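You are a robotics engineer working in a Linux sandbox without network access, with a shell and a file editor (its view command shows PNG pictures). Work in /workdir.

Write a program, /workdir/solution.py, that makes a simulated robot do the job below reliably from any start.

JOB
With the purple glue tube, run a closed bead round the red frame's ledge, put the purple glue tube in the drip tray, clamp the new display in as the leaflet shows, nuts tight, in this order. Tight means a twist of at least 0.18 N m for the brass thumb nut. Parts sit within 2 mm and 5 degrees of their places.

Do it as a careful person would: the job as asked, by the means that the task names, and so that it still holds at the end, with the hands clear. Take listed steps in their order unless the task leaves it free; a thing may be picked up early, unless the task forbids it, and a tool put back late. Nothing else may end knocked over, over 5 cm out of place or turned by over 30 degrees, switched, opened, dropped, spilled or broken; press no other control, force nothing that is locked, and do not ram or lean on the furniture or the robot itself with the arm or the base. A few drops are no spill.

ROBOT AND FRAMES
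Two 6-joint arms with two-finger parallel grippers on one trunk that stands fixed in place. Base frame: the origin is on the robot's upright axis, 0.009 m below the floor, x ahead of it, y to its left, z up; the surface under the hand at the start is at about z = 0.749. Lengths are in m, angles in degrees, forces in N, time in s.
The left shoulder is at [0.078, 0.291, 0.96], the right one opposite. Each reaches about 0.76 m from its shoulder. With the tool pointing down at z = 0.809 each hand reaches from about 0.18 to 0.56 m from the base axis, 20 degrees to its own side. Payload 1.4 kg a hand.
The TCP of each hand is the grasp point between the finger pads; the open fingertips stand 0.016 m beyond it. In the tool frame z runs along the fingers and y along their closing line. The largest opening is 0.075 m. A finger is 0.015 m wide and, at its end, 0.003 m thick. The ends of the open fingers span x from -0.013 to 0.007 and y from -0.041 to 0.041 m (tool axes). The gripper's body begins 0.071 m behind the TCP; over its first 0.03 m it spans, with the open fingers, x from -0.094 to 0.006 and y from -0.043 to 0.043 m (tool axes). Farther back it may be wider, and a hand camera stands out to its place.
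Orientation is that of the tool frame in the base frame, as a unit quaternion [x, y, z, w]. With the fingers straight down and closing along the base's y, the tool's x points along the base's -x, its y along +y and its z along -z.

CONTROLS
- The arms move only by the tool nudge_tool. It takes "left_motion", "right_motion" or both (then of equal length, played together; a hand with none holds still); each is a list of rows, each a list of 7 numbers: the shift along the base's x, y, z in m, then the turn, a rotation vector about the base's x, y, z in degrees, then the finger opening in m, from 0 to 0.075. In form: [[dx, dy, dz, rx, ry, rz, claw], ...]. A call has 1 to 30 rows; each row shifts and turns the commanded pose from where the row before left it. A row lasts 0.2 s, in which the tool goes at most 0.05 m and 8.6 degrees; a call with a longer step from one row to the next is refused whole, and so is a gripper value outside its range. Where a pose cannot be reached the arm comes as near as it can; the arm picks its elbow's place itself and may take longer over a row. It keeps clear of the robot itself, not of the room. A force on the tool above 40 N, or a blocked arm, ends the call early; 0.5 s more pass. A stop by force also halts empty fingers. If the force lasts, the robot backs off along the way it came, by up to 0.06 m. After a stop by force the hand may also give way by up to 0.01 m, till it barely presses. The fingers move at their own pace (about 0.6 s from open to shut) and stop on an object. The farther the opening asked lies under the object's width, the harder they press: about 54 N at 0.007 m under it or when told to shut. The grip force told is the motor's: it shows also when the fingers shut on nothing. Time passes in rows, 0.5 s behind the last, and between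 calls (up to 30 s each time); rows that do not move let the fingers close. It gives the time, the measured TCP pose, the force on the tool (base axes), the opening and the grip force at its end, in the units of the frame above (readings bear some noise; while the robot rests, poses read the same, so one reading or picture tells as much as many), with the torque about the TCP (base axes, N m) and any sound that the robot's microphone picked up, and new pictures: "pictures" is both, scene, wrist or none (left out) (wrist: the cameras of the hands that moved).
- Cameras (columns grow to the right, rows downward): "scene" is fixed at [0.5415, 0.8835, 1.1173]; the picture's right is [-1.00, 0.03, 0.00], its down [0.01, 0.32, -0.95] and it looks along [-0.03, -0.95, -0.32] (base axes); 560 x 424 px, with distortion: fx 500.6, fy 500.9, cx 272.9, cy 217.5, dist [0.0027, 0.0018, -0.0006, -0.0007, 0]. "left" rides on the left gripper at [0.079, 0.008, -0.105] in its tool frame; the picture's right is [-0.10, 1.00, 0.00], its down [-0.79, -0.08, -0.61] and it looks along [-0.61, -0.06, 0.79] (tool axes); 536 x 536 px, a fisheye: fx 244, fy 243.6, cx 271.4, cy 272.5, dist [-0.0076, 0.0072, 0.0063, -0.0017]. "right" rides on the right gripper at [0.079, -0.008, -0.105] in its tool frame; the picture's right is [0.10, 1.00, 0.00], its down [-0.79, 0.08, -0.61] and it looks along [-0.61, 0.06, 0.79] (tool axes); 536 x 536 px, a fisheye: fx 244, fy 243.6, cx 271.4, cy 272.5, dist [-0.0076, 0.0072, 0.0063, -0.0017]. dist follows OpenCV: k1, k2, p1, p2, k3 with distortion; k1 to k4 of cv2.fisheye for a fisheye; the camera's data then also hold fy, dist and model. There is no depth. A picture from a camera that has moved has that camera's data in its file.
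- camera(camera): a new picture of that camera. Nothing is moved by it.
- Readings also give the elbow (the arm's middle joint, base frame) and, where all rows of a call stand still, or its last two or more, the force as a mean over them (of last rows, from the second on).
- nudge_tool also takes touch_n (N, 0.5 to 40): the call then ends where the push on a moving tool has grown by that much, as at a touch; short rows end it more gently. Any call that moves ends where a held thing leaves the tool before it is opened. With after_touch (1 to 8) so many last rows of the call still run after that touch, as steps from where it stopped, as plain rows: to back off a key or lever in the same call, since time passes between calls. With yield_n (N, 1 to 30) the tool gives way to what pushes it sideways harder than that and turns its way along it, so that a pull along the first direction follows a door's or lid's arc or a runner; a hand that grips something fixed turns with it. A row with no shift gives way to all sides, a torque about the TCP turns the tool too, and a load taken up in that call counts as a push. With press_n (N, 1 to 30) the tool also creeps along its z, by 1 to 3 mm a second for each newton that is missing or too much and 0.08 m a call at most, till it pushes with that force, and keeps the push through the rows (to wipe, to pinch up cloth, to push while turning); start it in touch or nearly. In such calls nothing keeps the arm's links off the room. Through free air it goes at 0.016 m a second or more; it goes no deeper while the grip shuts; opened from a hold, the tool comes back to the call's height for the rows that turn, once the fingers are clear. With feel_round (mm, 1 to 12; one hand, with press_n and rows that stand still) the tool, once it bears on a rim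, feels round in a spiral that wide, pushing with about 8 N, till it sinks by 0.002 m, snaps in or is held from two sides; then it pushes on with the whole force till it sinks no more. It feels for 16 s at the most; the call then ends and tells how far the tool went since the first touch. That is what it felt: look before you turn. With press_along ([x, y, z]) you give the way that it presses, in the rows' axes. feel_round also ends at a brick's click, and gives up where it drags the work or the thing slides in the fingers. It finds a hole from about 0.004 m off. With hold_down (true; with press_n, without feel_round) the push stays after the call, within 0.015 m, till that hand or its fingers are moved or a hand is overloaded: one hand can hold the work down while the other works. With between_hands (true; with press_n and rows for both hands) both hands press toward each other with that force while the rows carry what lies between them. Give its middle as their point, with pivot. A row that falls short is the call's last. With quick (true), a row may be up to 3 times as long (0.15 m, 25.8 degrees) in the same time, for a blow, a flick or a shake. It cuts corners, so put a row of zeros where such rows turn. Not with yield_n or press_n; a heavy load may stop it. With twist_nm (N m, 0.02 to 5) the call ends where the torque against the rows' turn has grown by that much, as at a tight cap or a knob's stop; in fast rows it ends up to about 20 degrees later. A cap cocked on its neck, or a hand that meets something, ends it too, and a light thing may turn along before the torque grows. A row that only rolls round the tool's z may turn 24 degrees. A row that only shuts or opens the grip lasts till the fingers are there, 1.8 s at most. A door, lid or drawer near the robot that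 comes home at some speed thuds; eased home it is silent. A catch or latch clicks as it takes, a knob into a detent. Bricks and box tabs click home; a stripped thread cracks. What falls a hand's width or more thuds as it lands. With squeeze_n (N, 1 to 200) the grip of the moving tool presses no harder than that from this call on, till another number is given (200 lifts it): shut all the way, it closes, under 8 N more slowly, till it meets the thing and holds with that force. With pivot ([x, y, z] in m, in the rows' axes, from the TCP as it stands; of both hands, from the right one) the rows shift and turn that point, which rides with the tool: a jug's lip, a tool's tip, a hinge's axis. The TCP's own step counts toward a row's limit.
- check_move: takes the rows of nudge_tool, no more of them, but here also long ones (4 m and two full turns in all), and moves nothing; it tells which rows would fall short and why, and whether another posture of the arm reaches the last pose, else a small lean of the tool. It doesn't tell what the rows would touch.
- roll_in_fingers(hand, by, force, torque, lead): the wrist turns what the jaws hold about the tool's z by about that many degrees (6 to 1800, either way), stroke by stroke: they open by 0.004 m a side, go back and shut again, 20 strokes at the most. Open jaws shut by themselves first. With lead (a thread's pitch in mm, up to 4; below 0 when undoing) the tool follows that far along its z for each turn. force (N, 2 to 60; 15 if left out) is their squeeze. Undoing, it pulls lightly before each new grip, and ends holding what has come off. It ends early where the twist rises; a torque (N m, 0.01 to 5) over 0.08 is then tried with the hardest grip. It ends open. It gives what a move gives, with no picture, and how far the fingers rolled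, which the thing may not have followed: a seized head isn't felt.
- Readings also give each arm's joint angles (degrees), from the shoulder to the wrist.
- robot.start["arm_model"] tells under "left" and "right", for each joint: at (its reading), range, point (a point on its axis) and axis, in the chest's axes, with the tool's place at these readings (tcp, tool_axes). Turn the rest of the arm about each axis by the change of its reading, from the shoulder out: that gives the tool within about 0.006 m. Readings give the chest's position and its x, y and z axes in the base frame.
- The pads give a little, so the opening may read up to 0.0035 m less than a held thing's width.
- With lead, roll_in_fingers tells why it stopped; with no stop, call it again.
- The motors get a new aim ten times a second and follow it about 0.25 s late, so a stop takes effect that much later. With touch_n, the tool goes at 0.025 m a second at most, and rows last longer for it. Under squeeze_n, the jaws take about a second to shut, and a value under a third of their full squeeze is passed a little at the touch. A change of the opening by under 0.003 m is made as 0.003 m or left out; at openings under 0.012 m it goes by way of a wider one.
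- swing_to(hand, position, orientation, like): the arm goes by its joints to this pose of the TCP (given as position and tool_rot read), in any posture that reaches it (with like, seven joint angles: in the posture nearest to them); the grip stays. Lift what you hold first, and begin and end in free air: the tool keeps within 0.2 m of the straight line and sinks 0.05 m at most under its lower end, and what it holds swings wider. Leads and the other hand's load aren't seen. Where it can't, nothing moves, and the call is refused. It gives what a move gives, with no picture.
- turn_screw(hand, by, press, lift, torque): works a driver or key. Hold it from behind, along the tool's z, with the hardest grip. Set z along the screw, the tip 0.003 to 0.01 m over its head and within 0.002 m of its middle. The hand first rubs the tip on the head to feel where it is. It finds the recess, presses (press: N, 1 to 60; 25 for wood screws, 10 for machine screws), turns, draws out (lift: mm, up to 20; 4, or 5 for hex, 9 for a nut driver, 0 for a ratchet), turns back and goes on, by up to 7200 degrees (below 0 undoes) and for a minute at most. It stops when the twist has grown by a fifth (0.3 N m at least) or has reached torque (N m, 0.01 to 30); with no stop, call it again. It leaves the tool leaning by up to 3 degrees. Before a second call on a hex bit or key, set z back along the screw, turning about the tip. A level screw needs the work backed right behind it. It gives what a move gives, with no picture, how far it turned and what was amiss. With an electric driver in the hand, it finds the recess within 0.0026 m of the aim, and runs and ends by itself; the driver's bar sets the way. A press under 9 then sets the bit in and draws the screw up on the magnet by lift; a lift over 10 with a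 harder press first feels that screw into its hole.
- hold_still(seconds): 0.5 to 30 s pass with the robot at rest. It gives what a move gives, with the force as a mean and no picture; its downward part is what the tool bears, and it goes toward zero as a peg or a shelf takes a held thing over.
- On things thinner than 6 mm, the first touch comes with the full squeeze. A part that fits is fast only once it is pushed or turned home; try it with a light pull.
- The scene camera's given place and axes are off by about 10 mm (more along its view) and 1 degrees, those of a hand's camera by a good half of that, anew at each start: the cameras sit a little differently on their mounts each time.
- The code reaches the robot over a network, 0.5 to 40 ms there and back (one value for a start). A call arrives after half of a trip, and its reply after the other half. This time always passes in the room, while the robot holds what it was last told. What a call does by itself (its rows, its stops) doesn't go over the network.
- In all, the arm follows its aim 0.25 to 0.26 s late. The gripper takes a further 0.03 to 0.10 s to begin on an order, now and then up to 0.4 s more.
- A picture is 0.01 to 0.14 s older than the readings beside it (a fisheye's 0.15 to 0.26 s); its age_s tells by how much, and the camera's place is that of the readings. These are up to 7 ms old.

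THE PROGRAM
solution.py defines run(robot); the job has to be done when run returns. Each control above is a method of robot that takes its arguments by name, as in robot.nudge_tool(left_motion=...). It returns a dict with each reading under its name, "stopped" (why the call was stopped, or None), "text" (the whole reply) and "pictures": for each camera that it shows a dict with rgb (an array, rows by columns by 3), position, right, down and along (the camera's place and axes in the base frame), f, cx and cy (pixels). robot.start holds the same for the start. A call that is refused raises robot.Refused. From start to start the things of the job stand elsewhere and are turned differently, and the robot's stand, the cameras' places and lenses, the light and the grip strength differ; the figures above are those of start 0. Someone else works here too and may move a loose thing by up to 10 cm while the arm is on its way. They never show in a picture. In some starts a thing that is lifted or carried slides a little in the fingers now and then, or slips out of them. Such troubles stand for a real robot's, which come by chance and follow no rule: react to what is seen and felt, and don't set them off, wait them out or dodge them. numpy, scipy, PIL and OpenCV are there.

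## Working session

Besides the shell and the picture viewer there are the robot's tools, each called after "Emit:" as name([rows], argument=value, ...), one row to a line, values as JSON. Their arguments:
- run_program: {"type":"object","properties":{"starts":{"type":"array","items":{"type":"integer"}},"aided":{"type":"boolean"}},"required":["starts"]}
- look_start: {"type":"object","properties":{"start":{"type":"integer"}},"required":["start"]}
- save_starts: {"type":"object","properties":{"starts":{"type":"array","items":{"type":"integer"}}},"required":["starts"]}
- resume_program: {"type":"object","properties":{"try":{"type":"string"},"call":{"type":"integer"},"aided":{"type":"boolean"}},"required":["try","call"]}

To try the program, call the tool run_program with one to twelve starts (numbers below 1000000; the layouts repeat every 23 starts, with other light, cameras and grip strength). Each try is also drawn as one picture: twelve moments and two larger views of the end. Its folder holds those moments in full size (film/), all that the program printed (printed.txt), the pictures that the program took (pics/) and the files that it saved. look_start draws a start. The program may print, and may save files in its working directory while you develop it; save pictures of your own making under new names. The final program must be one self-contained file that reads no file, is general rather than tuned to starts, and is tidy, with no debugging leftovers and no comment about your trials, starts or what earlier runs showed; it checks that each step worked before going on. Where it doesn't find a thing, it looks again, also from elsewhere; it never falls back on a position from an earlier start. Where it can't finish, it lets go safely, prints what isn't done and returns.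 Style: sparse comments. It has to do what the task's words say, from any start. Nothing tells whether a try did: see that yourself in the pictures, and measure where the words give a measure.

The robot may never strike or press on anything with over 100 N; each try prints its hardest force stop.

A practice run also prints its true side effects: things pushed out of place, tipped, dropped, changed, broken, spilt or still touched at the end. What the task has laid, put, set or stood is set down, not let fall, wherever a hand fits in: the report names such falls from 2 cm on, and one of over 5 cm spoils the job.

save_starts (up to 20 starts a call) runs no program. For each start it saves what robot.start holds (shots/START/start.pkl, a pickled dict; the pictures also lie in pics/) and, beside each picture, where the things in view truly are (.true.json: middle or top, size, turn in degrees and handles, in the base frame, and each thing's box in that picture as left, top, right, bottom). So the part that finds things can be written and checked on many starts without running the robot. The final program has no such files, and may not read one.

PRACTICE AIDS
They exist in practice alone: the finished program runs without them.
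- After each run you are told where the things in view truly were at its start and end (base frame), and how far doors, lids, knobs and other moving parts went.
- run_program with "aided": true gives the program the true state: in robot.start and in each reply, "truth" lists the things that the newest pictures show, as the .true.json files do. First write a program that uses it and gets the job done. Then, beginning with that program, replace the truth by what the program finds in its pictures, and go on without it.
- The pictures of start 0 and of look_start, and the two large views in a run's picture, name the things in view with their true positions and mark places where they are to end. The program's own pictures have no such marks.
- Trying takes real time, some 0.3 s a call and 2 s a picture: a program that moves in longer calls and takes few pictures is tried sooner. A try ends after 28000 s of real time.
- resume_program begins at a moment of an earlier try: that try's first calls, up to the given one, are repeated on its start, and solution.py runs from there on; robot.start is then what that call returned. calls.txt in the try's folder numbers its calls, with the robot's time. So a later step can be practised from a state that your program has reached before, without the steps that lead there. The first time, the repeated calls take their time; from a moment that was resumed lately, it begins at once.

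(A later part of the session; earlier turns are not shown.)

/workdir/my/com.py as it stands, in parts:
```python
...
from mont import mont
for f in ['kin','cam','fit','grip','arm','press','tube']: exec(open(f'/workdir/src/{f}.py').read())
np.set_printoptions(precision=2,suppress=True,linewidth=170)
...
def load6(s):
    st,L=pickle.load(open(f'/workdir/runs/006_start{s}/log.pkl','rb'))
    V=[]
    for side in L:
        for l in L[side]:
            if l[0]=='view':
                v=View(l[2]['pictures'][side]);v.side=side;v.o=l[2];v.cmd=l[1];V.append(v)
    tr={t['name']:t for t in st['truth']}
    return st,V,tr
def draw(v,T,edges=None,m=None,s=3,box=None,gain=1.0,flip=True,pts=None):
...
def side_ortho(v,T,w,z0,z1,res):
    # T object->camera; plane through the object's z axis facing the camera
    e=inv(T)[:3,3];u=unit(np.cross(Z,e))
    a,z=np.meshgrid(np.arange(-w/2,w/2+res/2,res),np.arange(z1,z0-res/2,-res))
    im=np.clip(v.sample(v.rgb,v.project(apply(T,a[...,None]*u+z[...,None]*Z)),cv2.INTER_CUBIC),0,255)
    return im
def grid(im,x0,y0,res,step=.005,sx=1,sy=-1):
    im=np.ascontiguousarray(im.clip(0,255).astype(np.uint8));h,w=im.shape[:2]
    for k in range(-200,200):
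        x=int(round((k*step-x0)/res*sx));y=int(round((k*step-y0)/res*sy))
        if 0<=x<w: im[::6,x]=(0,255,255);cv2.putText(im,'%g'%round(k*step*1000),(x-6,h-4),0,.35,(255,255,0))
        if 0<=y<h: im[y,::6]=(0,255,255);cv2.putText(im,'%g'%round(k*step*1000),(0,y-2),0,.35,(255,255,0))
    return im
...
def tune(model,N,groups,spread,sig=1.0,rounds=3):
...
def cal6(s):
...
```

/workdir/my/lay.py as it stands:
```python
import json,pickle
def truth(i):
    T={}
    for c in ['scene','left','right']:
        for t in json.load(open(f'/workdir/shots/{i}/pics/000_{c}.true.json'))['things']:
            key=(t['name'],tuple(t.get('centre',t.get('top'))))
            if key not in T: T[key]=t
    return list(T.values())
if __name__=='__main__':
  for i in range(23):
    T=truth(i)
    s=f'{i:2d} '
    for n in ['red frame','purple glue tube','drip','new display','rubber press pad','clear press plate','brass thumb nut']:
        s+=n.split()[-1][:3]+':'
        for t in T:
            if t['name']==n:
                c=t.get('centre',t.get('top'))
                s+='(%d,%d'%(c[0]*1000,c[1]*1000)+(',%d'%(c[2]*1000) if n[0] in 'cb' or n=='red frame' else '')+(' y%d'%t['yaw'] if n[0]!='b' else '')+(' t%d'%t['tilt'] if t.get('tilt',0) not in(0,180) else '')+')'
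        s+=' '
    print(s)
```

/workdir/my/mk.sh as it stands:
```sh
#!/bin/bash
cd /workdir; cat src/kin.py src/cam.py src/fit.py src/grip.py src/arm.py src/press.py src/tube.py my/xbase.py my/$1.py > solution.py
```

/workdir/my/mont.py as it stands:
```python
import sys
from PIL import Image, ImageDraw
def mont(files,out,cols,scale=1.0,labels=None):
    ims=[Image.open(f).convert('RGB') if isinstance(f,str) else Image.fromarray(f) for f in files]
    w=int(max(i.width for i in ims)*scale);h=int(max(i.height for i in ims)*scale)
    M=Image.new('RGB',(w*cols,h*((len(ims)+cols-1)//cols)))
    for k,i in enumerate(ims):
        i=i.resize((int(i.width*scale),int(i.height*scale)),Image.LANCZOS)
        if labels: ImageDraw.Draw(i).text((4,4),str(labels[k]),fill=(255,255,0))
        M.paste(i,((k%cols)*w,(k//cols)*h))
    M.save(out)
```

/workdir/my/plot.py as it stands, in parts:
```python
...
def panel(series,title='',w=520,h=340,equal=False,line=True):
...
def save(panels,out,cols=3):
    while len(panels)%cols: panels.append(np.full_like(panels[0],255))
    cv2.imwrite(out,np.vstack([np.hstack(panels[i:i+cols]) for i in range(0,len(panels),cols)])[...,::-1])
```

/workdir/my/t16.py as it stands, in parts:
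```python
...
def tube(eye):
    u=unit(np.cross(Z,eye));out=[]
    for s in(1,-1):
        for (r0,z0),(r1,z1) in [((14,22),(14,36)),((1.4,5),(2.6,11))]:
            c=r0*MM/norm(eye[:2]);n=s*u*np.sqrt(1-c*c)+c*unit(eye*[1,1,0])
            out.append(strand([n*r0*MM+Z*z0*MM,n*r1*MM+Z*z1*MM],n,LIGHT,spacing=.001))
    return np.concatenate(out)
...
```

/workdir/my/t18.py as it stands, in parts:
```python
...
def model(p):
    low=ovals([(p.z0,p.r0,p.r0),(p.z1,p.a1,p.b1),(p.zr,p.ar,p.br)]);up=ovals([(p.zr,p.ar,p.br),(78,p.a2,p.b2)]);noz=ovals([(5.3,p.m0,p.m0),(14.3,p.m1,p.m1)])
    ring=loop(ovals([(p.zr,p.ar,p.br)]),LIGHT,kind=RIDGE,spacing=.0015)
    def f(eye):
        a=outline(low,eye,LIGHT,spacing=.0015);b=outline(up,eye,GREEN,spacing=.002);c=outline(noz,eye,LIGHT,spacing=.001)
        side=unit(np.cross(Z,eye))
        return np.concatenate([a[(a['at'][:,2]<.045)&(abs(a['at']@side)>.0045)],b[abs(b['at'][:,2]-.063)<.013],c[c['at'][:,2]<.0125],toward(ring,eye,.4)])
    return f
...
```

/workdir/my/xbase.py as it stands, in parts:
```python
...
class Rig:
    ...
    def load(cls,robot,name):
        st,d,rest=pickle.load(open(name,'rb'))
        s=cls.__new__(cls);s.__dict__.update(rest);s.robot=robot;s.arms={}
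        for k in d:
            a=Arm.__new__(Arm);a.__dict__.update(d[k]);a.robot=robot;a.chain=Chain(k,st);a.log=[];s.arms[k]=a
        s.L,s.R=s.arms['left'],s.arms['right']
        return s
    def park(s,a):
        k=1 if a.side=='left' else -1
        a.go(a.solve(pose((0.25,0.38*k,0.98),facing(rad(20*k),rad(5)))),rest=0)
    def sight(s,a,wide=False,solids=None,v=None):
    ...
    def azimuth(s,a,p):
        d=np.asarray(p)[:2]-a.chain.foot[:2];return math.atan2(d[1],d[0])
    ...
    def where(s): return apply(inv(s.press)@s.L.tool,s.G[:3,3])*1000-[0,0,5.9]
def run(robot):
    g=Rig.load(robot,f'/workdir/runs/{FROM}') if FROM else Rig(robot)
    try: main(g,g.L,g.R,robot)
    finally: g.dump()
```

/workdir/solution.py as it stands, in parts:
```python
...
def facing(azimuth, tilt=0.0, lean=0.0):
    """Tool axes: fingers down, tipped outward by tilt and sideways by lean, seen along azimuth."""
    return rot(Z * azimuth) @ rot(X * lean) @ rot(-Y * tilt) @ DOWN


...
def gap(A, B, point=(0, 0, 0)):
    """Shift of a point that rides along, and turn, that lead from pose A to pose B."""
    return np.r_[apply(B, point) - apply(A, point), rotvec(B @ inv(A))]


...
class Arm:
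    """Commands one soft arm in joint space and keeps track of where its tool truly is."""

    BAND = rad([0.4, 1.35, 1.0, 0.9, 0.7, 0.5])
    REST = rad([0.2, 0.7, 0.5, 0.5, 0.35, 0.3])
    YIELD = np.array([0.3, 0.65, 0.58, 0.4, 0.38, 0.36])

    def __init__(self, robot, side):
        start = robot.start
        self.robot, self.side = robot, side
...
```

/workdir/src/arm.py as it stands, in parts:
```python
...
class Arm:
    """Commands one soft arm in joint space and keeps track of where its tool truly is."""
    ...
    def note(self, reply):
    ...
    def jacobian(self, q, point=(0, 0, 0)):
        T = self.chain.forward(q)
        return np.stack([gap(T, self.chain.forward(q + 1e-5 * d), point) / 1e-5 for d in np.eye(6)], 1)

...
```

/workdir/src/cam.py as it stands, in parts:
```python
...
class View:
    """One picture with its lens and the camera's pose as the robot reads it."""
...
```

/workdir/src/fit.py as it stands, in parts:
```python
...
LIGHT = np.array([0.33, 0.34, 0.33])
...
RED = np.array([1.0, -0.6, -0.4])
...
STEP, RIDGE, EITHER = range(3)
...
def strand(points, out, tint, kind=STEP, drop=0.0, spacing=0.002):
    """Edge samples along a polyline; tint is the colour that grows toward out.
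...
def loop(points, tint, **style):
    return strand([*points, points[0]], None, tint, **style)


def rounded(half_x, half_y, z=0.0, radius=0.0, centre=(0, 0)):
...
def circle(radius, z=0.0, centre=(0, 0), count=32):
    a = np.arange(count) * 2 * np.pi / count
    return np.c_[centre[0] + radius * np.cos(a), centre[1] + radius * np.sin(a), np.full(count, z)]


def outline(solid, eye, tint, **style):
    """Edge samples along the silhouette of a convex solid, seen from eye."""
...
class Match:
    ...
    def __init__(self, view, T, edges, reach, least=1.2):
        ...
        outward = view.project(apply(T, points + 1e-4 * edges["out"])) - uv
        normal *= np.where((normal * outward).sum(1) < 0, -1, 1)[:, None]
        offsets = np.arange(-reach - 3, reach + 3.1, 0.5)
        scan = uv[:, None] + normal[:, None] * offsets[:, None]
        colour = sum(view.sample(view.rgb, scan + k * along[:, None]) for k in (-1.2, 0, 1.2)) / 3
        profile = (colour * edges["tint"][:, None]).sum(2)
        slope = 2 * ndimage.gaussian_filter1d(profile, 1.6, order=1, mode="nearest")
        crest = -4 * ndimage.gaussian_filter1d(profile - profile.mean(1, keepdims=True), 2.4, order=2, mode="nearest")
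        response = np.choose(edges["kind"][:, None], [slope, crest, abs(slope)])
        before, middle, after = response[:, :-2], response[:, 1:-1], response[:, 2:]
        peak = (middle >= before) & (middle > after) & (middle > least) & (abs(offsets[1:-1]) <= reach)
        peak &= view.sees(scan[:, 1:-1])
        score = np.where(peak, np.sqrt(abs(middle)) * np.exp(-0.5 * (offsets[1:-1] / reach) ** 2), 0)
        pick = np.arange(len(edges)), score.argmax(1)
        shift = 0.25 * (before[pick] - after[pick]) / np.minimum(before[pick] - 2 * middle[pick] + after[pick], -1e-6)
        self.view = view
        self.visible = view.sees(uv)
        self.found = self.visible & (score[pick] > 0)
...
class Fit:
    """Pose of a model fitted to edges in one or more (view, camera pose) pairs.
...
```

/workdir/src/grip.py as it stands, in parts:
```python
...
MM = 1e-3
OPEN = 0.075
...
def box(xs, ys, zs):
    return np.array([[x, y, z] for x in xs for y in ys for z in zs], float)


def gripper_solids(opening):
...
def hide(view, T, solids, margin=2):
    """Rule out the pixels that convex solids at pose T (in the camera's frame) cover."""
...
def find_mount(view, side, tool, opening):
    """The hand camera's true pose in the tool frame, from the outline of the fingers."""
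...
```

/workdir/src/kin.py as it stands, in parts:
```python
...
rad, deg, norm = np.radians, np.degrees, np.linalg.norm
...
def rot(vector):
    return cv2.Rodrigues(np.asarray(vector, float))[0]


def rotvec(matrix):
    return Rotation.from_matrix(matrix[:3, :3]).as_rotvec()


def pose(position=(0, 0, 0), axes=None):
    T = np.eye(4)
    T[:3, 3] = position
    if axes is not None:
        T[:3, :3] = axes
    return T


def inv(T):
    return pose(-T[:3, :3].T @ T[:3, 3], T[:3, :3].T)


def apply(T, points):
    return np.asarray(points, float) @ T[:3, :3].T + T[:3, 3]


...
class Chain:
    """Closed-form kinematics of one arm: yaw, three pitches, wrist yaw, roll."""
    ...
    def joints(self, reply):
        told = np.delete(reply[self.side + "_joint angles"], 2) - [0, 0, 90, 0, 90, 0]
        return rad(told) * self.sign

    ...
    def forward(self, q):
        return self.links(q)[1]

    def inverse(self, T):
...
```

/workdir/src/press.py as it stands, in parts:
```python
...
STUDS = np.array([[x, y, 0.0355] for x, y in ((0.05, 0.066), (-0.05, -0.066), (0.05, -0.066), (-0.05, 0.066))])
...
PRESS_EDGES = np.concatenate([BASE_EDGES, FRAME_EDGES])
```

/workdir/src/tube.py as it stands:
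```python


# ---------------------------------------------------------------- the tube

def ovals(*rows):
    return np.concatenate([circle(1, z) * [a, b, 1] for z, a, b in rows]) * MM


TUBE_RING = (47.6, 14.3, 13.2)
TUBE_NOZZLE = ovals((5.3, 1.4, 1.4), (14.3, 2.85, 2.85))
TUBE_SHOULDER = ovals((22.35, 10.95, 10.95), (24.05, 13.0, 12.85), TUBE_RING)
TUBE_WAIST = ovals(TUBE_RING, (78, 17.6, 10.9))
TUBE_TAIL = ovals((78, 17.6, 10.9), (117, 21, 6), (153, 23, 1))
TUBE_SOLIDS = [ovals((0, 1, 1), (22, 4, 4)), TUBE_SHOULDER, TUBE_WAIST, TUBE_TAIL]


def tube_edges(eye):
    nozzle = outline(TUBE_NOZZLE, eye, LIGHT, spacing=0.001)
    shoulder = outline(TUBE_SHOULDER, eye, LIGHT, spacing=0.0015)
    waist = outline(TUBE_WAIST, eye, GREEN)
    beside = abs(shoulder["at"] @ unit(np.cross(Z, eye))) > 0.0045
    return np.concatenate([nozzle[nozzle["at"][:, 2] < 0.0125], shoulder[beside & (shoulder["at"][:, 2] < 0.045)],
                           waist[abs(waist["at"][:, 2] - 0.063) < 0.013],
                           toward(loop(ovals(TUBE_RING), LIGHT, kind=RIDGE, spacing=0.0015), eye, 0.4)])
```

View /workdir/my/m0.png

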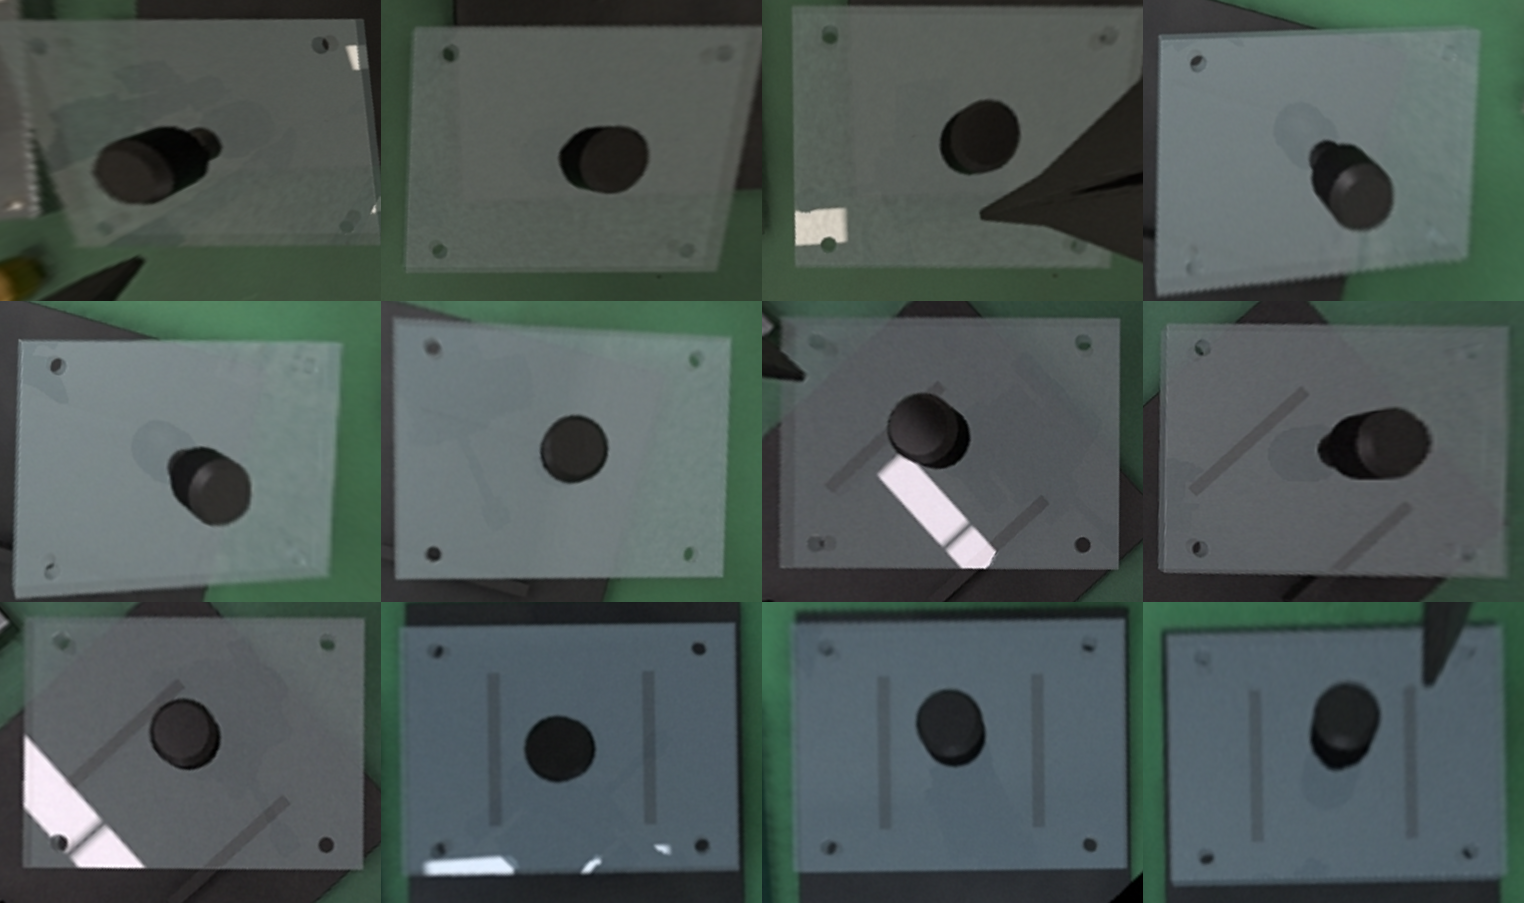

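View /workdir/my/m1.png

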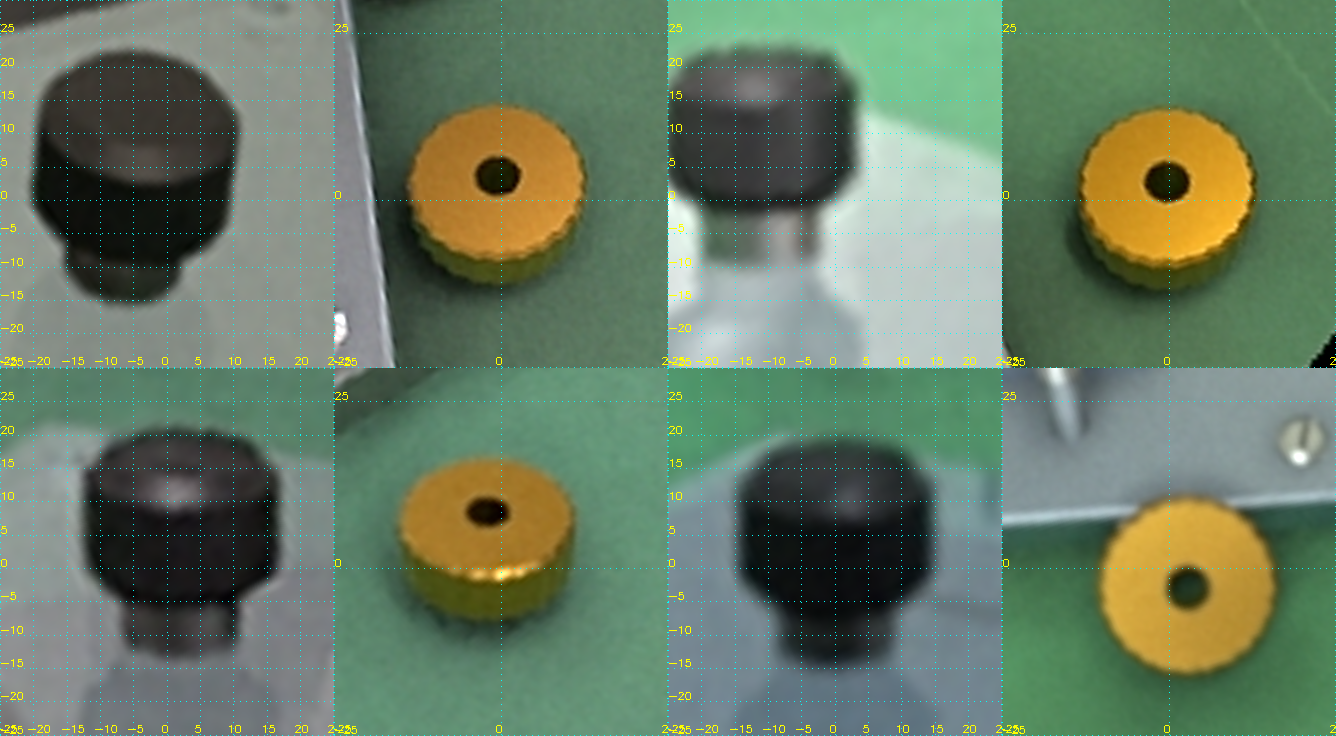

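```bash
cd /workdir && ls runs | tail -8; cat > my/t28.py <<'EOF'
exec(open('my/com.py').read())
import glob
for run in sorted(glob.glob('runs/01[67]_*')):
    st,d,r=pickle.load(open(run+'/log.pkl','rb'))
    a=Arm.__new__(Arm);a.side='left';a.chain=Chain('left',st);E=[];Tq=[]
    for l in d['left']['log']:
        if isinstance(l[0],str): continue
        a.note(l[2]);w=np.r_[l[2]['left_contact_force'],l[2]['left_moment']]
        E.append(l[0][-1]-a.q);Tq.append(-a.jacobian(a.q).T@w)
    E=np.array(E);Tq=np.array(Tq)
    print(run,len(E),np.array([np.polyfit(E[:,j],Tq[:,j],1)[0] for j in range(6)]),np.array([np.corrcoef(E[:,j],Tq[:,j])[0,1] for j in range(6)]))
    print('   resid deg',deg(np.array([np.std(Tq[:,j]/np.polyfit(E[:,j],Tq[:,j],1)[0]-E[:,j]) for j in range(6)])))
save([panel([(deg(E[:,j]),Tq[:,j])],f'j{j}',line=False,w=400,h=260) for j in range(6)],'my/m0.png')
print(l[2]['text'])
EOF
python my/t28.py
```

```text
011_start21
012_start21
013_start21
014_start21
015_start3
015_start8
016_start3
017_start3
runs/016_start3 179 [-64.06 -14.09  61.93 -40.42  -7.14  -8.07] [-0.85 -0.77  0.96 -0.94 -0.78 -0.87]
   resid deg [0.24 0.87 0.31 0.35 0.78 0.31]
runs/017_start3 446 [ 57.43   7.    53.87 -19.47  -9.03   9.22] [ 0.69  0.31  0.93 -0.58 -0.5   0.71]
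   resid deg [0.42 4.1  0.4  1.47 1.24 0.5 ]
clock: 454.9
left_position: [0.5489, 0.1514, 0.8782]
left_tool_rot: [0.17, 0.849, -0.074, 0.495]
left_contact_force: [3.8, -1.5, -1.0]
left_moment: [0.05, 0.07, 0.07]
left_opening: 0.075
left_finger_force: 0.0
left_joint angles: [16.3, 25.1, 0.0, 118.9, -24.1, 86.9, -4.6]
left_elbow: [0.1869, 0.263, 1.199]
right_position: [0.251, -0.3811, 0.9807]
right_tool_rot: [0.168, 0.985, -0.013, 0.038]
right_contact_force: [1.9, 0.1, 1.9]
right_moment: [-0.04, 0.04, 0.02]
right_opening: 0.075
right_finger_force: 0.1
right_joint angles: [-22.0, -8.7, 0.0, 111.9, 72.3, 90.6, -2.7]
right_elbow: [0.0411, -0.292, 1.2209]
left joints allow a turn about the tool's z of: [110.0, -120.0]
chest position: [0.0001, 0.0001, 0.9598]
chest axes: [[1.0, 0.0, 0.0], [0.0, 1.0, 0.0], [0.0, 0.0, 1.0]]
```

```bash
cd /workdir && python - <<'EOF'
s=open('src/fit.py').read()
s=s.replace('''        response = np.choose(edges["kind"][:, None], [slope, crest, abs(slope)])
''','''        change = 1.2 * norm(ndimage.gaussian_filter1d(colour, 1.6, axis=1, order=1, mode="nearest"), axis=2)
        response = np.choose(edges["kind"][:, None], [slope, crest, change])
''')
open('src/fit.py','w').write(s)
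EOF
cat > my/t29.py <<'EOF'
exec(open('my/com.py').read())
ORANGE=np.array([.8,-.3,-.5])
def disp(P): return np.concatenate([loop(rounded(P.hx,P.hy,3,P.r)*MM,LIGHT,drop=P.t*MM,spacing=.003),loop(np.array([[P.w,P.y0,3],[0,P.y1,3],[-P.w,P.y0,3]])*MM,-RED)])
def pad(P): return loop(rounded(P.hx,P.hy,8)*MM,-ORANGE,drop=P.t*MM,spacing=.003)
D={s:cal6(s) for s in(17,21,1,16)}
for name,model,N,h in(('new display',disp,dict(hx=34,hy=76.5,r=8,t=3,w=10.5,y0=58,y1=70.5),.0015),('rubber press pad',pad,dict(hx=28,hy=72,t=8),.004)):
    G=[];E=model(type('P',(),N))
    for s,(st,V,tr,press) in D.items():
        T=pose(np.array(tr[name]['centre'])-[0,0,h],rot(Z*rad(tr['new display']['yaw']+180)))
        for v in V:
            if norm(v.C[:3,3]-T[:3,3])>.27: continue
            f=Fit([(v,v.C)],E,T,(4,4,1,1,1,1),(12,6,3,2))
            if f.support>.7 and f.count>80: G.append([[(v,v.C)],f.pose])
    print(name,len(G));tune(model,N,G,(4,4,1,1,1,1))
EOF
time python my/t29.py
```

```text
new display 29
tune 0 4365 0.08086638046533234
tune 1 4338 0.0684729231127483
tune 2 4385 0.07237541070674738
hx=33.69, hy=76.05, r=7.90, t=2.47, w=10.94, y0=57.57, y1=70.21 
 sig [0.04 0.08 0.1  0.18 0.09 0.07 0.12]
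rubber press pad 15
tune 0 1881 0.06563621628640397
tune 1 1872 0.06567322883030069
tune 2 1884 0.06287825499877747
hx=27.69, hy=71.47, t=7.28 
 sig [0.06 0.11 0.3 ]
real	0m3.891s
user	0m3.015s
sys	0m1.080s
```

```bash
cd /workdir && python - <<'EOF'
import sys;sys.path.insert(0,'my')
from lay import truth
S={}
for i in range(32):
    for t in truth(i): S.setdefault(t['name'],set()).add(tuple(t['size']))
for k in S: print(k,S[k])
EOF
cat > my/t30.py <<'EOF'
exec(open('my/com.py').read())
def drum(*rows): return np.concatenate([circle(r,z) for z,r in rows])*MM
def plate(P):
    rim=loop(rounded(P.hx,P.hy,P.t)*MM,LIGHT,kind=EITHER,drop=P.t*MM,spacing=.003)
    holes=np.concatenate([loop(circle(P.rh,P.t,(sx*P.sx,sy*P.sy))*MM,LIGHT,kind=EITHER,spacing=.002) for sx in(1,-1) for sy in(1,-1)])
    knob=drum((P.k0,P.r0),(P.k0+2,P.r),(P.k1-2,P.r),(P.k1,P.r1))
    return lambda eye:np.concatenate([rim,holes,outline(knob,eye,LIGHT)])
N=dict(hx=62,hy=84,t=6,rh=4.2,sx=50,sy=66,k0=18,k1=35,r0=13,r=15,r1=13)
D={s:cal6(s) for s in(17,21,1,16)}
G=[];E=plate(type('P',(),N));ims=[]
for s,(st,V,tr,press) in D.items():
    t=tr['clear press plate'];T=pose(np.array(t['centre'])-[0,0,.0175],rot(Z*rad(t['yaw']+90)))
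    W=[v for v in V if norm(v.C[:3,3]-T[:3,3])<.3 and v.side=='right']
    f=max((Fit([(v,v.C) for v in W],E,T@pose(Z*.0175)@pose(axes=rot(rad(t['tilt'])*rot(Z*a)@X))@pose(-Z*.0175),(4,4,4,5,5,2),(12,6,3,2)) for a in np.arange(8)*np.pi/4),key=lambda f:f.count)
    print(s,len(W),f.support,deg(np.arccos(f.pose[2,2])),t['tilt'],(apply(f.pose,Z*.0175)-t['centre'])*1000)
    for v in W:
        g=Fit([(v,v.C)],E,f.pose,(2,2,1,1,1,1),(4,3,2))
        if g.support>.6 and g.count>120: G.append([[(v,v.C)],g.pose])
print(len(G));E=tune(plate,N,G,(2,2,1,1,1,1),sig=1.5,rounds=4)
for g in G[::len(G)//6][:6]: v=g[0][0][0];ims.append(draw(v,inv(v.C)@g[1],E,s=2,box=250,gain=1.4))
mont(ims,'my/m0.png',3)
EOF
time python my/t30.py
```

```text
purple glue tube {(0.046, 0.028, 0.153)}
red frame {(0.071, 0.156, 0.008)}
drip {(0.214, 0.079)}
new display {(0.068, 0.153, 0.003)}
rubber press pad {(0.144, 0.056, 0.008)}
clear press plate {(0.168, 0.124, 0.035)}
brass thumb nut {(0.026, 0.026, 0.014)}
clamp rest {(0.18, 0.27, 0.013)}
display rest {(0.18, 0.21, 0.013)}
glue stand {(0.07, 0.07, 0.062)}
teal mister {(0.033, 0.033, 0.109)}
drip tray {(0.22, 0.085, 0.018)}
blue swab tube {(0.023, 0.023, 0.082)}
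cleaning caddy {(0.228, 0.068, 0.034)}
yellow lens brush {(0.019, 0.019, 0.105)}
orange squeegee {(0.012, 0.052, 0.062)}
red dust blower {(0.046, 0.046, 0.118)}
leaflet {(0.42, 0.193, 0.265)}
17 18 0.3121372031662269 12.51971243287104 10 [-0.32 -0.99 -0.32]
21 8 0.3731203007518797 5.124691264117022 7 [-1.62 -7.56 -1.69]
1 9 0.4388206388206388 0.7378650604497288 0 [-0.66 -0.05 -1.06]
16 14 0.3938584779706275 1.2005843409720611 0 [ 0.53 -2.06 -1.31]
28
tune 0 7848 0.14779050124942716
tune 1 7847 0.11312199944759464
tune 2 7736 0.10540444625701469
tune 3 7791 0.0977179649608037
hx=61.59, hy=83.39, t=7.14, rh=3.84, sx=49.71, sy=65.62, k0=16.73, k1=33.41, r0=12.05, r=14.71, r1=12.95 
 sig [0.06 0.08 0.1  0.02 0.05 0.07 0.11 0.1  0.4  0.02 0.09]
real	0m8.771s
user	0m7.978s
sys	0m0.996s
```

View /workdir/my/m0.png

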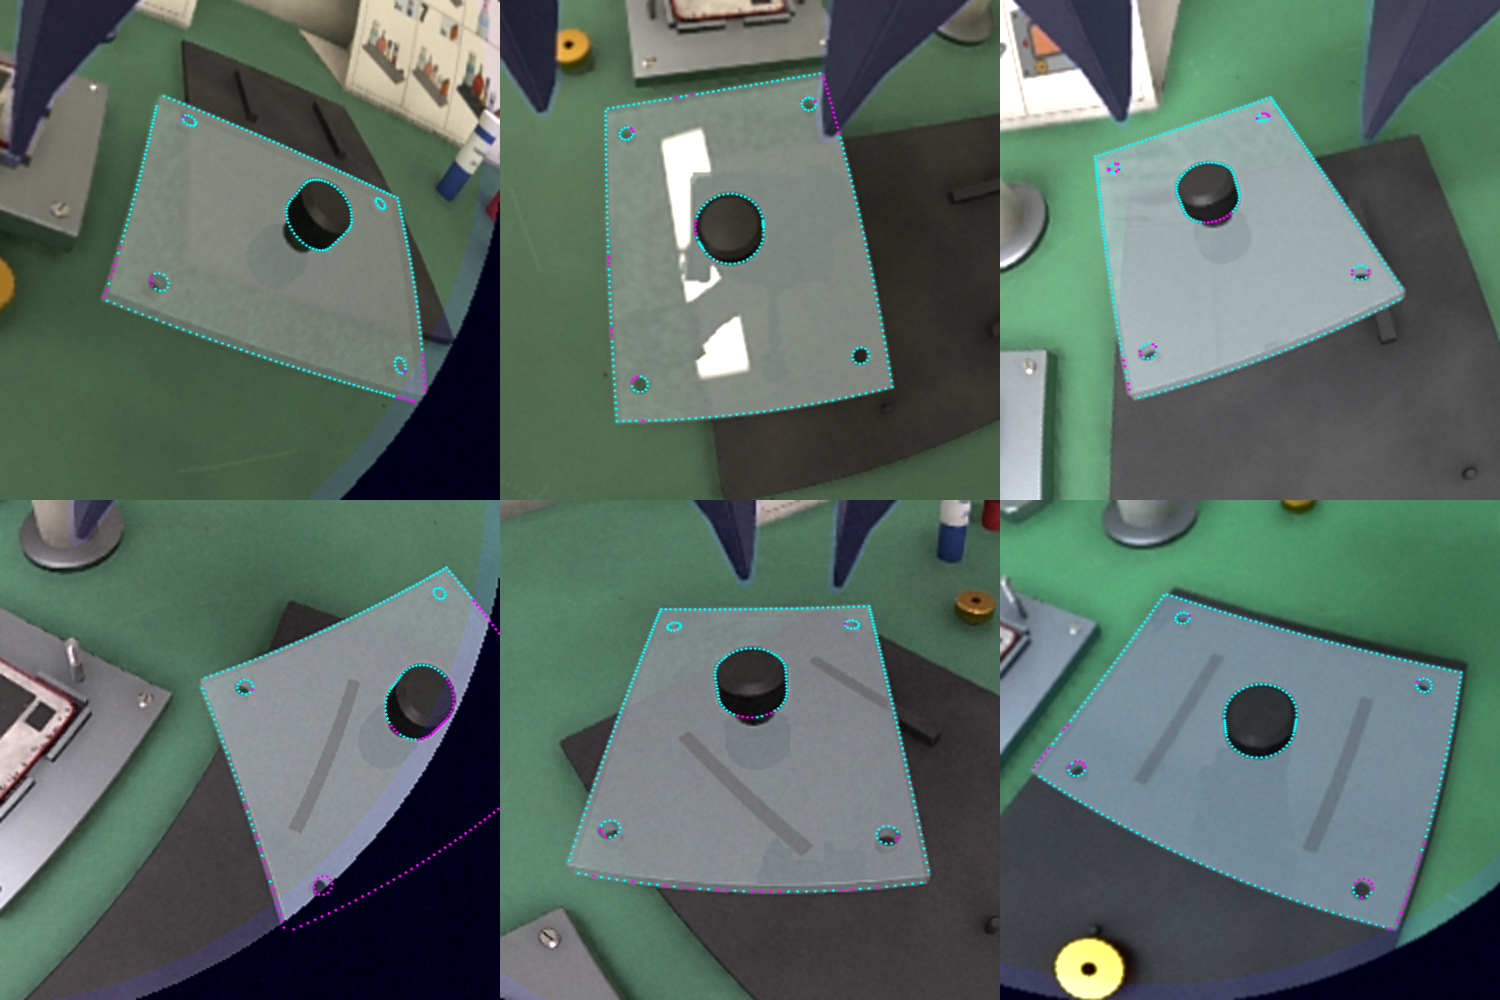

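```bash
cd /workdir && cat > my/t31.py <<'EOF'
exec(open('my/com.py').read())
D={s:cal6(s) for s in(17,21,1,16)}
def model(P):
    def f(eye):
        E=[PRESS_EDGES]
        for sx in(1,-1):
            for sy in(1,-1):
                c=(sx*P.sx+P.ox,sy*P.sy+P.oy)
                e=outline(np.r_[circle(P.r,3,c),circle(P.r,P.h-1,c),circle(P.r2,P.h,c)]*MM,eye,LIGHT,kind=EITHER,spacing=.0015);E.append(e[e['at'][:,2]>.005])
        return np.concatenate(E)
    return f
G=[];ims=[]
for s,(st,V,tr,press) in D.items():
    for v in V:
        if norm(v.C[:3,3]-press[:3,3])<.22:
            f=Fit([(v,v.C)],PRESS_EDGES,press,(5,5,5,2,2,2))
            if f.support>.7 and f.count>200: G.append([[(v,v.C)],f.pose])
print(len(G));E=tune(model,dict(sx=50,sy=66,ox=0,oy=0,r=3,r2=2,h=35.5),G,(5,5,5,2,2,2))
for g in G[::len(G)//6][:6]:
    v=g[0][0][0];T=inv(v.C)@g[1];k=np.argmin(norm(apply(T,STUDS),axis=1));ims.append(grid(side_ortho(v,T@pose(STUDS[k]*[1,1,0]),.02,-.005,.045,.0001),-.01,.045,.0001))
mont(ims,'my/m0.png',6)
EOF
time python my/t31.py
```

```text
24
tune 0 14205 0.17494822042753186
tune 1 14173 0.16779357768777398
tune 2 14137 0.16437271260323003
sx=49.86, sy=65.72, ox=0.10, oy=-0.07, r=2.93, r2=2.09, h=34.76 
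 sig [0.02 0.02 0.02 0.02 0.01 0.08 0.07]
real	0m4.538s
user	0m3.881s
sys	0m0.851s
```

View /workdir/my/m0.png

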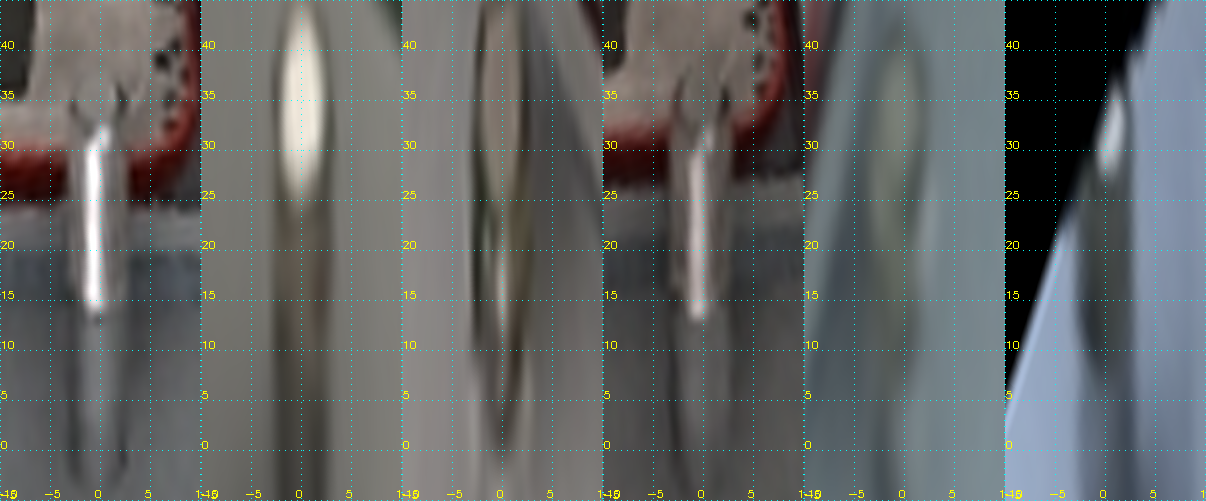

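```bash
cd /workdir && cat > src/press.py <<'EOF'


# --------------------------------------------------------------- the press

LEDGE_Z = 0.00593
TABLE_Z = -0.012
STUDS = np.array([[x, y, 0.035] for x, y in ((0.05, 0.066), (-0.05, -0.066), (0.05, -0.066), (-0.05, 0.066))])


def patch(xs, ys):
    return box(xs, ys, [LEDGE_Z / MM])[[3, 1, 0, 2]] * MM


BASE_EDGES = np.concatenate([
    loop(rounded(65.63, 111.45) * MM, np.array([-0.5, 0.65, -0.5]), drop=0.0009, spacing=0.0035),
    strand(np.array([[8.74, 87.74, 0], [0, 98.04, 0], [-8.74, 87.74, 0]]) * MM, None, -RED, spacing=0.0026)])
FRAME_EDGES = np.concatenate([
    loop(rounded(35.07, 77.89, 6.83, 7.94) * MM, RED, kind=RIDGE, spacing=0.0035),
    loop(patch((-28.84, 28.8), (-56.83, -9.15)), LIGHT, spacing=0.0026),
    strand(patch((14.14, 27.55), (-70.21, -57.34))[[1, 2, 3, 0]], None, LIGHT, spacing=0.003),
    strand(patch((-28.5, -10.58), (3.6, 31.47))[[2, 3, 0, 1]], None, LIGHT, spacing=0.0026)])
PRESS_EDGES = np.concatenate([BASE_EDGES, FRAME_EDGES])
EOF
python - <<'EOF'
s=open('/workdir/src/tube.py').read()
s=s.replace('(47.6, 14.3, 13.2)','(47.84, 14.37, 13.27)').replace('(14.3, 2.85, 2.85)','(14.37, 2.86, 2.86)').replace('(22.35, 10.95, 10.95), (24.05, 13.0, 12.85)','(22.46, 11.0, 11.0), (24.17, 13.07, 12.91)').replace('(78, 17.6, 10.9)','(78.4, 17.7, 10.95)')
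open('/workdir/src/tube.py','w').write(s)
EOF
cat > src/parts.py <<'EOF'


# --------------------------------------------------------------- the parts

def drum(*rows, centre=(0, 0)):
    return np.concatenate([circle(radius, z, centre) for z, radius in rows]) * MM


ORANGE = np.array([0.8, -0.3, -0.5])
BRASS = np.array([0.9, -0.1, -0.8])
DISPLAY_SOLID = np.r_[rounded(34, 76.5, 0, 8), rounded(34, 76.5, 3, 8)] * MM
DISPLAY_EDGES = np.concatenate([
    loop(rounded(33.86, 76.43, 3, 7.94) * MM, LIGHT, drop=0.0025, spacing=0.003),
    loop(np.array([[11, 57.86, 3], [0, 70.56, 3], [-11, 57.86, 3]]) * MM, -RED)])
PAD_SOLID = box((-28, 28), (-72, 72), (0, 8)) * MM
PAD_EDGES = loop(rounded(27.83, 71.83, 8) * MM, -ORANGE, drop=0.0075, spacing=0.003)
SHEET = box((-62, 62), (-84, 84), (0, 8)) * MM
KNOB = drum((17.6, 12.1), (19.6, 14.8), (32.4, 14.8), (34.4, 13))
SHEET_EDGES = np.concatenate([loop(rounded(61.9, 83.8, 8) * MM, LIGHT, kind=EITHER, drop=0.0075, spacing=0.003),
                              *(loop(circle(0.00386, 0.008, stud), LIGHT, kind=EITHER) for stud in STUDS)])
NUT_SOLID = drum((3, 12.9), (14, 12.9))


def plate_edges(eye):
    return np.concatenate([SHEET_EDGES, outline(KNOB, eye, LIGHT)])


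def nut_edges(eye):
    return np.concatenate([outline(NUT_SOLID, eye, -BRASS, spacing=0.0015),
                           loop(circle(0.0033, 0.014), BRASS, spacing=0.001)])
EOF
cat > src/arm.py <<'EOF'


# ----------------------------------------------------------------- one arm

DOWN = np.diag([-1.0, 1, -1])
JOINTS = np.arange(6)


def facing(azimuth, tilt=0.0, lean=0.0):
    """Tool axes: fingers down, tipped outward by tilt and sideways by lean, seen along azimuth."""
    return rot(Z * azimuth) @ rot(X * lean) @ rot(-Y * tilt) @ DOWN


def moved(T, shift):
    return pose(T[:3, 3] + shift, T[:3, :3])


def gap(A, B, point=(0, 0, 0)):
    """Shift of a point that rides along, and turn, that lead from pose A to pose B."""
    return np.r_[apply(B, point) - apply(A, point), rotvec(B @ inv(A))]


def between(A, B, share):
    step = gap(A, B) * share
    return pose(A[:3, 3] + step[:3], rot(step[3:]) @ A[:3, :3])


class Arm:
    """Commands one soft arm in joint space and keeps track of where its tool truly is."""

    STIFFNESS = np.array([80, 80, 80, 40, 10, 10])
    PLAY = rad(0.15)
    REST = rad([0.35, 0.7, 0.5, 0.5, 0.35, 0.3])
    YIELD = np.array([0.3, 0.65, 0.58, 0.4, 0.38, 0.36])

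    def __init__(self, robot, side):
        start = robot.start
        self.robot, self.side = robot, side
        self.chain = Chain(side, start)
        self.offset = np.zeros(6)
        self.local = np.zeros(6)
        self.q = self.chain.joints(start)
        self.log = []  #DEV
        self.note(start)
        self.aim = self.read
        self.claw = OPEN
        self.lag = rad([[0.55, 1.0, 0.7, 0.9, 0.75, 0.5], [-0.55, -1.3, -1.15, -1.0, -0.75, -0.5]])
        self.stick = rad([[0.2, 0.9, 0.6, 0.2, 0.5, 0.3], [0.2, 1.5, 0.9, 0.2, 0.5, 0.3]])
        self.mount, _ = find_mount(View(start["pictures"][side]), side, self.read, self.opening)

    def note(self, reply):
        self.reply = reply
        self.opening = reply[self.side + "_opening"]
        self.read = pose(reply[self.side + "_position"], Rotation.from_quat(reply[self.side + "_tool_rot"]).as_matrix())
        q = self.chain.joints(reply)
        weight = np.repeat([7.0, 0.9], 3)
        J = self.jacobian(q) * weight[:, None]
        q = q + np.linalg.solve(J.T @ J + np.eye(6), J.T @ (weight * gap(self.chain.forward(q), self.read)))
        q[0] = np.clip(self.q[0], q[0] - self.PLAY, q[0] + self.PLAY)
        self.q = q

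    def jacobian(self, q, point=(0, 0, 0)):
        T = self.chain.forward(q)
        return np.stack([gap(T, self.chain.forward(q + 1e-5 * d), point) / 1e-5 for d in np.eye(6)], 1)

    def place(self, q):
        return self.chain.forward(q + self.offset + self.local)

    @property
    def tool(self):
        return self.place(self.q)

    def solve(self, T, margin=0.0):
        q = self.chain.inverse(T)
        if q is None:
            return None
        q = q - self.offset - self.local
        return q if (q > Chain.LOW + margin).all() and (q < Chain.HIGH - margin).all() else None

    def send(self, path, **options):
        for first in range(0, len(path), 30):
            rows = []
            for q in path[first:first + 30]:
                T = self.chain.forward(q)
                step = gap(self.aim, T)
                rows.append([*step[:3].tolist(), *deg(step[3:]).tolist(), float(self.claw)])
                self.aim = T
            self.note(self.robot.nudge_tool(**{self.side + "_motion": rows}, **options))
            self.log.append((np.array(path[first:first + 30]), self.claw, self.reply, self.q))  #DEV
            if self.reply["stopped"]:
                print("STOP", self.reply["stopped"])
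                self.aim = self.read
                return False
        return True

    def aimed(self):
        return self.chain.inverse(self.aim)

    def steps(self, a, b, speed=1.0):
        poses = [self.chain.forward(a + (b - a) * t) for t in np.linspace(0, 1, 9)]
        gaps = np.array([gap(A, B) for A, B in zip(poses, poses[1:])])
        count = math.ceil(8 * max(norm(gaps[:, :3], axis=1).max() / 0.04, norm(gaps[:, 3:], axis=1).max() / rad(8)) / speed + 1e-6)
        return [a + (b - a) * (k + 1) / count for k in range(count)]

    def lead(self, change):
        """How far the command has to run ahead of joints that are to move this way."""
        middle = self.lag.mean(0)
        return middle + (self.lag[(change < 0).astype(int), JOINTS] - middle) * np.minimum(1, abs(change) / rad(0.12))

    def follow(self, commands, speed=1.0, rest=1, **options):
        path = [self.aimed()]
        for q in commands:
            path += self.steps(path[-1], q, speed)
        return self.send(path[1:] + path[-1:] * rest, **options)

    def learn(self, goal, change, gain=0.2):
        short = np.clip(goal - self.q, -rad(1), rad(1)) * (abs(change) > rad(0.12))
        self.lag += 0.25 * gain * short
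        self.lag[(change < 0).astype(int), JOINTS] += 0.75 * gain * short

    def go(self, *goals, **options):
        changes = np.diff([self.q, *goals], axis=0)
        return self.follow([q + self.lead(change) for q, change in zip(goals, changes)], **options)

    def glide(self, T, speed=0.03, **options):
        A = self.tool
        step = gap(A, T)
        count = max(2, math.ceil(max(norm(step[:3]) / (0.2 * speed), norm(step[3:]) / rad(5))))
        path = [self.solve(between(A, T, k / count)) for k in range(count + 1)]
        return self.follow([b + self.lead((b - a) * count / 2) for a, b in zip(path, path[1:])], **options)

    def step(self, T, free=True, **options):
        goal = self.solve(T)
        change = goal - self.q
        self.follow([goal + self.lead(change)], **options)
        if free:
            self.learn(goal, change)

    def creep(self, T, stride=0.003, free=True):
        A = self.tool
        count = max(1, math.ceil(norm(gap(A, T)[:3]) / stride))
        for k in range(count):
            self.step(between(A, T, (k + 1) / count), free)

    def grip(self, opening, rows=4, **options):
        self.claw = opening
        return self.send([self.q + self.lag.mean(0)] * rows, **options)

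    def pulse(self, change, **options):
        way = np.sign(change)
        side = (way < 0).astype(int), JOINTS
        rest = self.q + self.lag.mean(0) + way * self.REST
        kick = way * np.minimum(self.stick[side] + abs(change) / self.YIELD, rad(2.6))
        before = self.q
        self.follow([rest, rest + kick, rest], **options)
        short = (change - (self.q - before)) * way
        self.stick[side] += np.clip(0.4 * short / self.YIELD, -rad(0.2), rad(0.2))

    def settle(self, T, point=(0, 0, 0), within=0.0005, turn=rad(0.7), tries=12):
        weight = np.r_[np.ones(3) / within, np.ones(3) / turn]
        for k in range(tries):
            error = gap(self.tool, T, point) * weight
            if norm(error[:3]) < 1 and norm(error[3:]) < 1:
                return k
            J = self.jacobian(self.q, point) * weight[:, None]
            scatter = rad([0.06, 0.13, 0.16, 0.08, 0.08, 0.08])
            best = None
            for mask in range(1, 64):
                used = (mask >> JOINTS) & 1 > 0
                change = np.zeros(6)
                change[used] = np.linalg.lstsq(J[:, used], error, rcond=None)[0]
                cost = norm(error - J @ change) ** 2 + 0.3 * norm(J * scatter * used) ** 2
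                if best is None or cost < best[0]:
                    best = cost, change
            self.pulse(best[1] * min(1, rad(0.9) / abs(best[1]).max()))
        return tries

    def look(self):
        reply = self.robot.camera(camera=self.side)
        self.shot = reply  #DEV
        view = View(reply["pictures"][self.side])
        hide(view, inv(self.mount), gripper_solids(self.opening))
        self.log.append(("look", self.q, self.aim, self.tool, self.opening, reply))  #DEV
        return view
EOF
sed -i 's#src/tube.py#src/tube.py src/parts.py#' my/mk.sh; sed -i "s#'press','tube'\]#'press','tube','parts']#" my/com.py
python - <<'EOF'
s=open('/workdir/my/xbase.py').read()
s=s.replace("def run(robot):",'''    def calib(s,a):
        P=s.press[:3,3];az=s.azimuth(a,P);k=1 if a.side=='left' else -1
        for d,t,da in [((0.0,0,.17),5,0),((0.0,0.05*k,.12),20,20*k),((-0.03,0.0,.11),40,-10*k)]:
            for e in range(0,60,5):
                q=a.solve(pose(P+d,facing(az+rad(da),rad(t+e))),rad(3))
                if q is not None: break
            a.go(q);s.sight(a,True)
    def find(s,a,edges,T,spread=(4,4,3,1,1,2),reaches=(12,6,3,2),v=None):
        v=v or a.look();f=Fit([(v,a.tool@a.mount)],edges,T,spread,reaches);g=gap(T,f.pose)
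        print('find',f.count,round(f.support,2),g[:3]*1000,deg(g[3:]));return f.pose
    def held(s,a,edges,solids,spread=(2,2,2,2,2,1),reaches=(6,3,2)):
        v=a.look();u=v.usable.copy();s.sight(a,solids=[apply(s.G,x) for x in solids],v=v);v.usable=u
        s.G=inv(a.tool)@s.find(a,edges,a.tool@s.G,spread,reaches,v);s.rel(a.tool@s.G)
    def rel(s,T):
        M=inv(s.press)@T;print('   rel',M[:3,3]*1000,deg(rotvec(M)))
def run(robot):''')
open('/workdir/my/xbase.py','w').write(s)
EOF
cat > my/e12.py <<'EOF'
FROM=None
def main(g,a,b,robot):
    g.park(a);g.calib(b);g.park(b);g.calib(a)
    t=g.tr['new display'];T=pose(np.array(t['centre'])-[0,0,.0015],rot(Z*rad(t['yaw']+180)))
    H=pose((0,0,.015),facing(rad(-90)))
    a.go(a.solve(moved(T@H,Z*.05)));T=g.find(a,DISPLAY_EDGES,T)
    a.glide(moved(T@H,Z*.015));a.creep(moved(T@H,Z*.008));T=g.find(a,DISPLAY_EDGES,T,reaches=(5,3,2))
    print(a.settle(moved(T@H,Z*.006),within=.001));a.creep(T@H);print(a.settle(T@H));T=g.find(a,DISPLAY_EDGES,T,reaches=(5,3,2));print(a.settle(T@H))
    print(gap(a.tool,T@H)*1000)
    a.grip(0,8,squeeze_n=12);print(a.opening,a.reply['left_finger_force'])
    g.G=inv(a.tool)@T;print(g.G[:3,3]*1000)
    a.glide(moved(a.tool,Z*.06))
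    g.G=inv(a.tool)@g.find(a,DISPLAY_EDGES,a.tool@g.G,(2,2,2,3,2,1));print(g.G[:3,3]*1000)
    goal=g.press@pose(Z*LEDGE_Z)
    a.go(a.solve(moved(goal@inv(g.G),Z*.06)),speed=.5)
    g.edges=BASE_EDGES
    g.held(a,DISPLAY_EDGES,[DISPLAY_SOLID])
    P=g.press[:3,3]
    b.go(b.solve(pose(P+(-.03,-.17,.075),facing(rad(60),rad(55)))),speed=.6);g.sight(b)
    a.glide(moved(goal@inv(g.G),Z*.02));a.creep(moved(goal@inv(g.G),Z*.008));g.held(a,DISPLAY_EDGES,[DISPLAY_SOLID])
    b.look();print(deg(a.lag))
EOF
my/mk.sh e12
```

```text
(no output)
```

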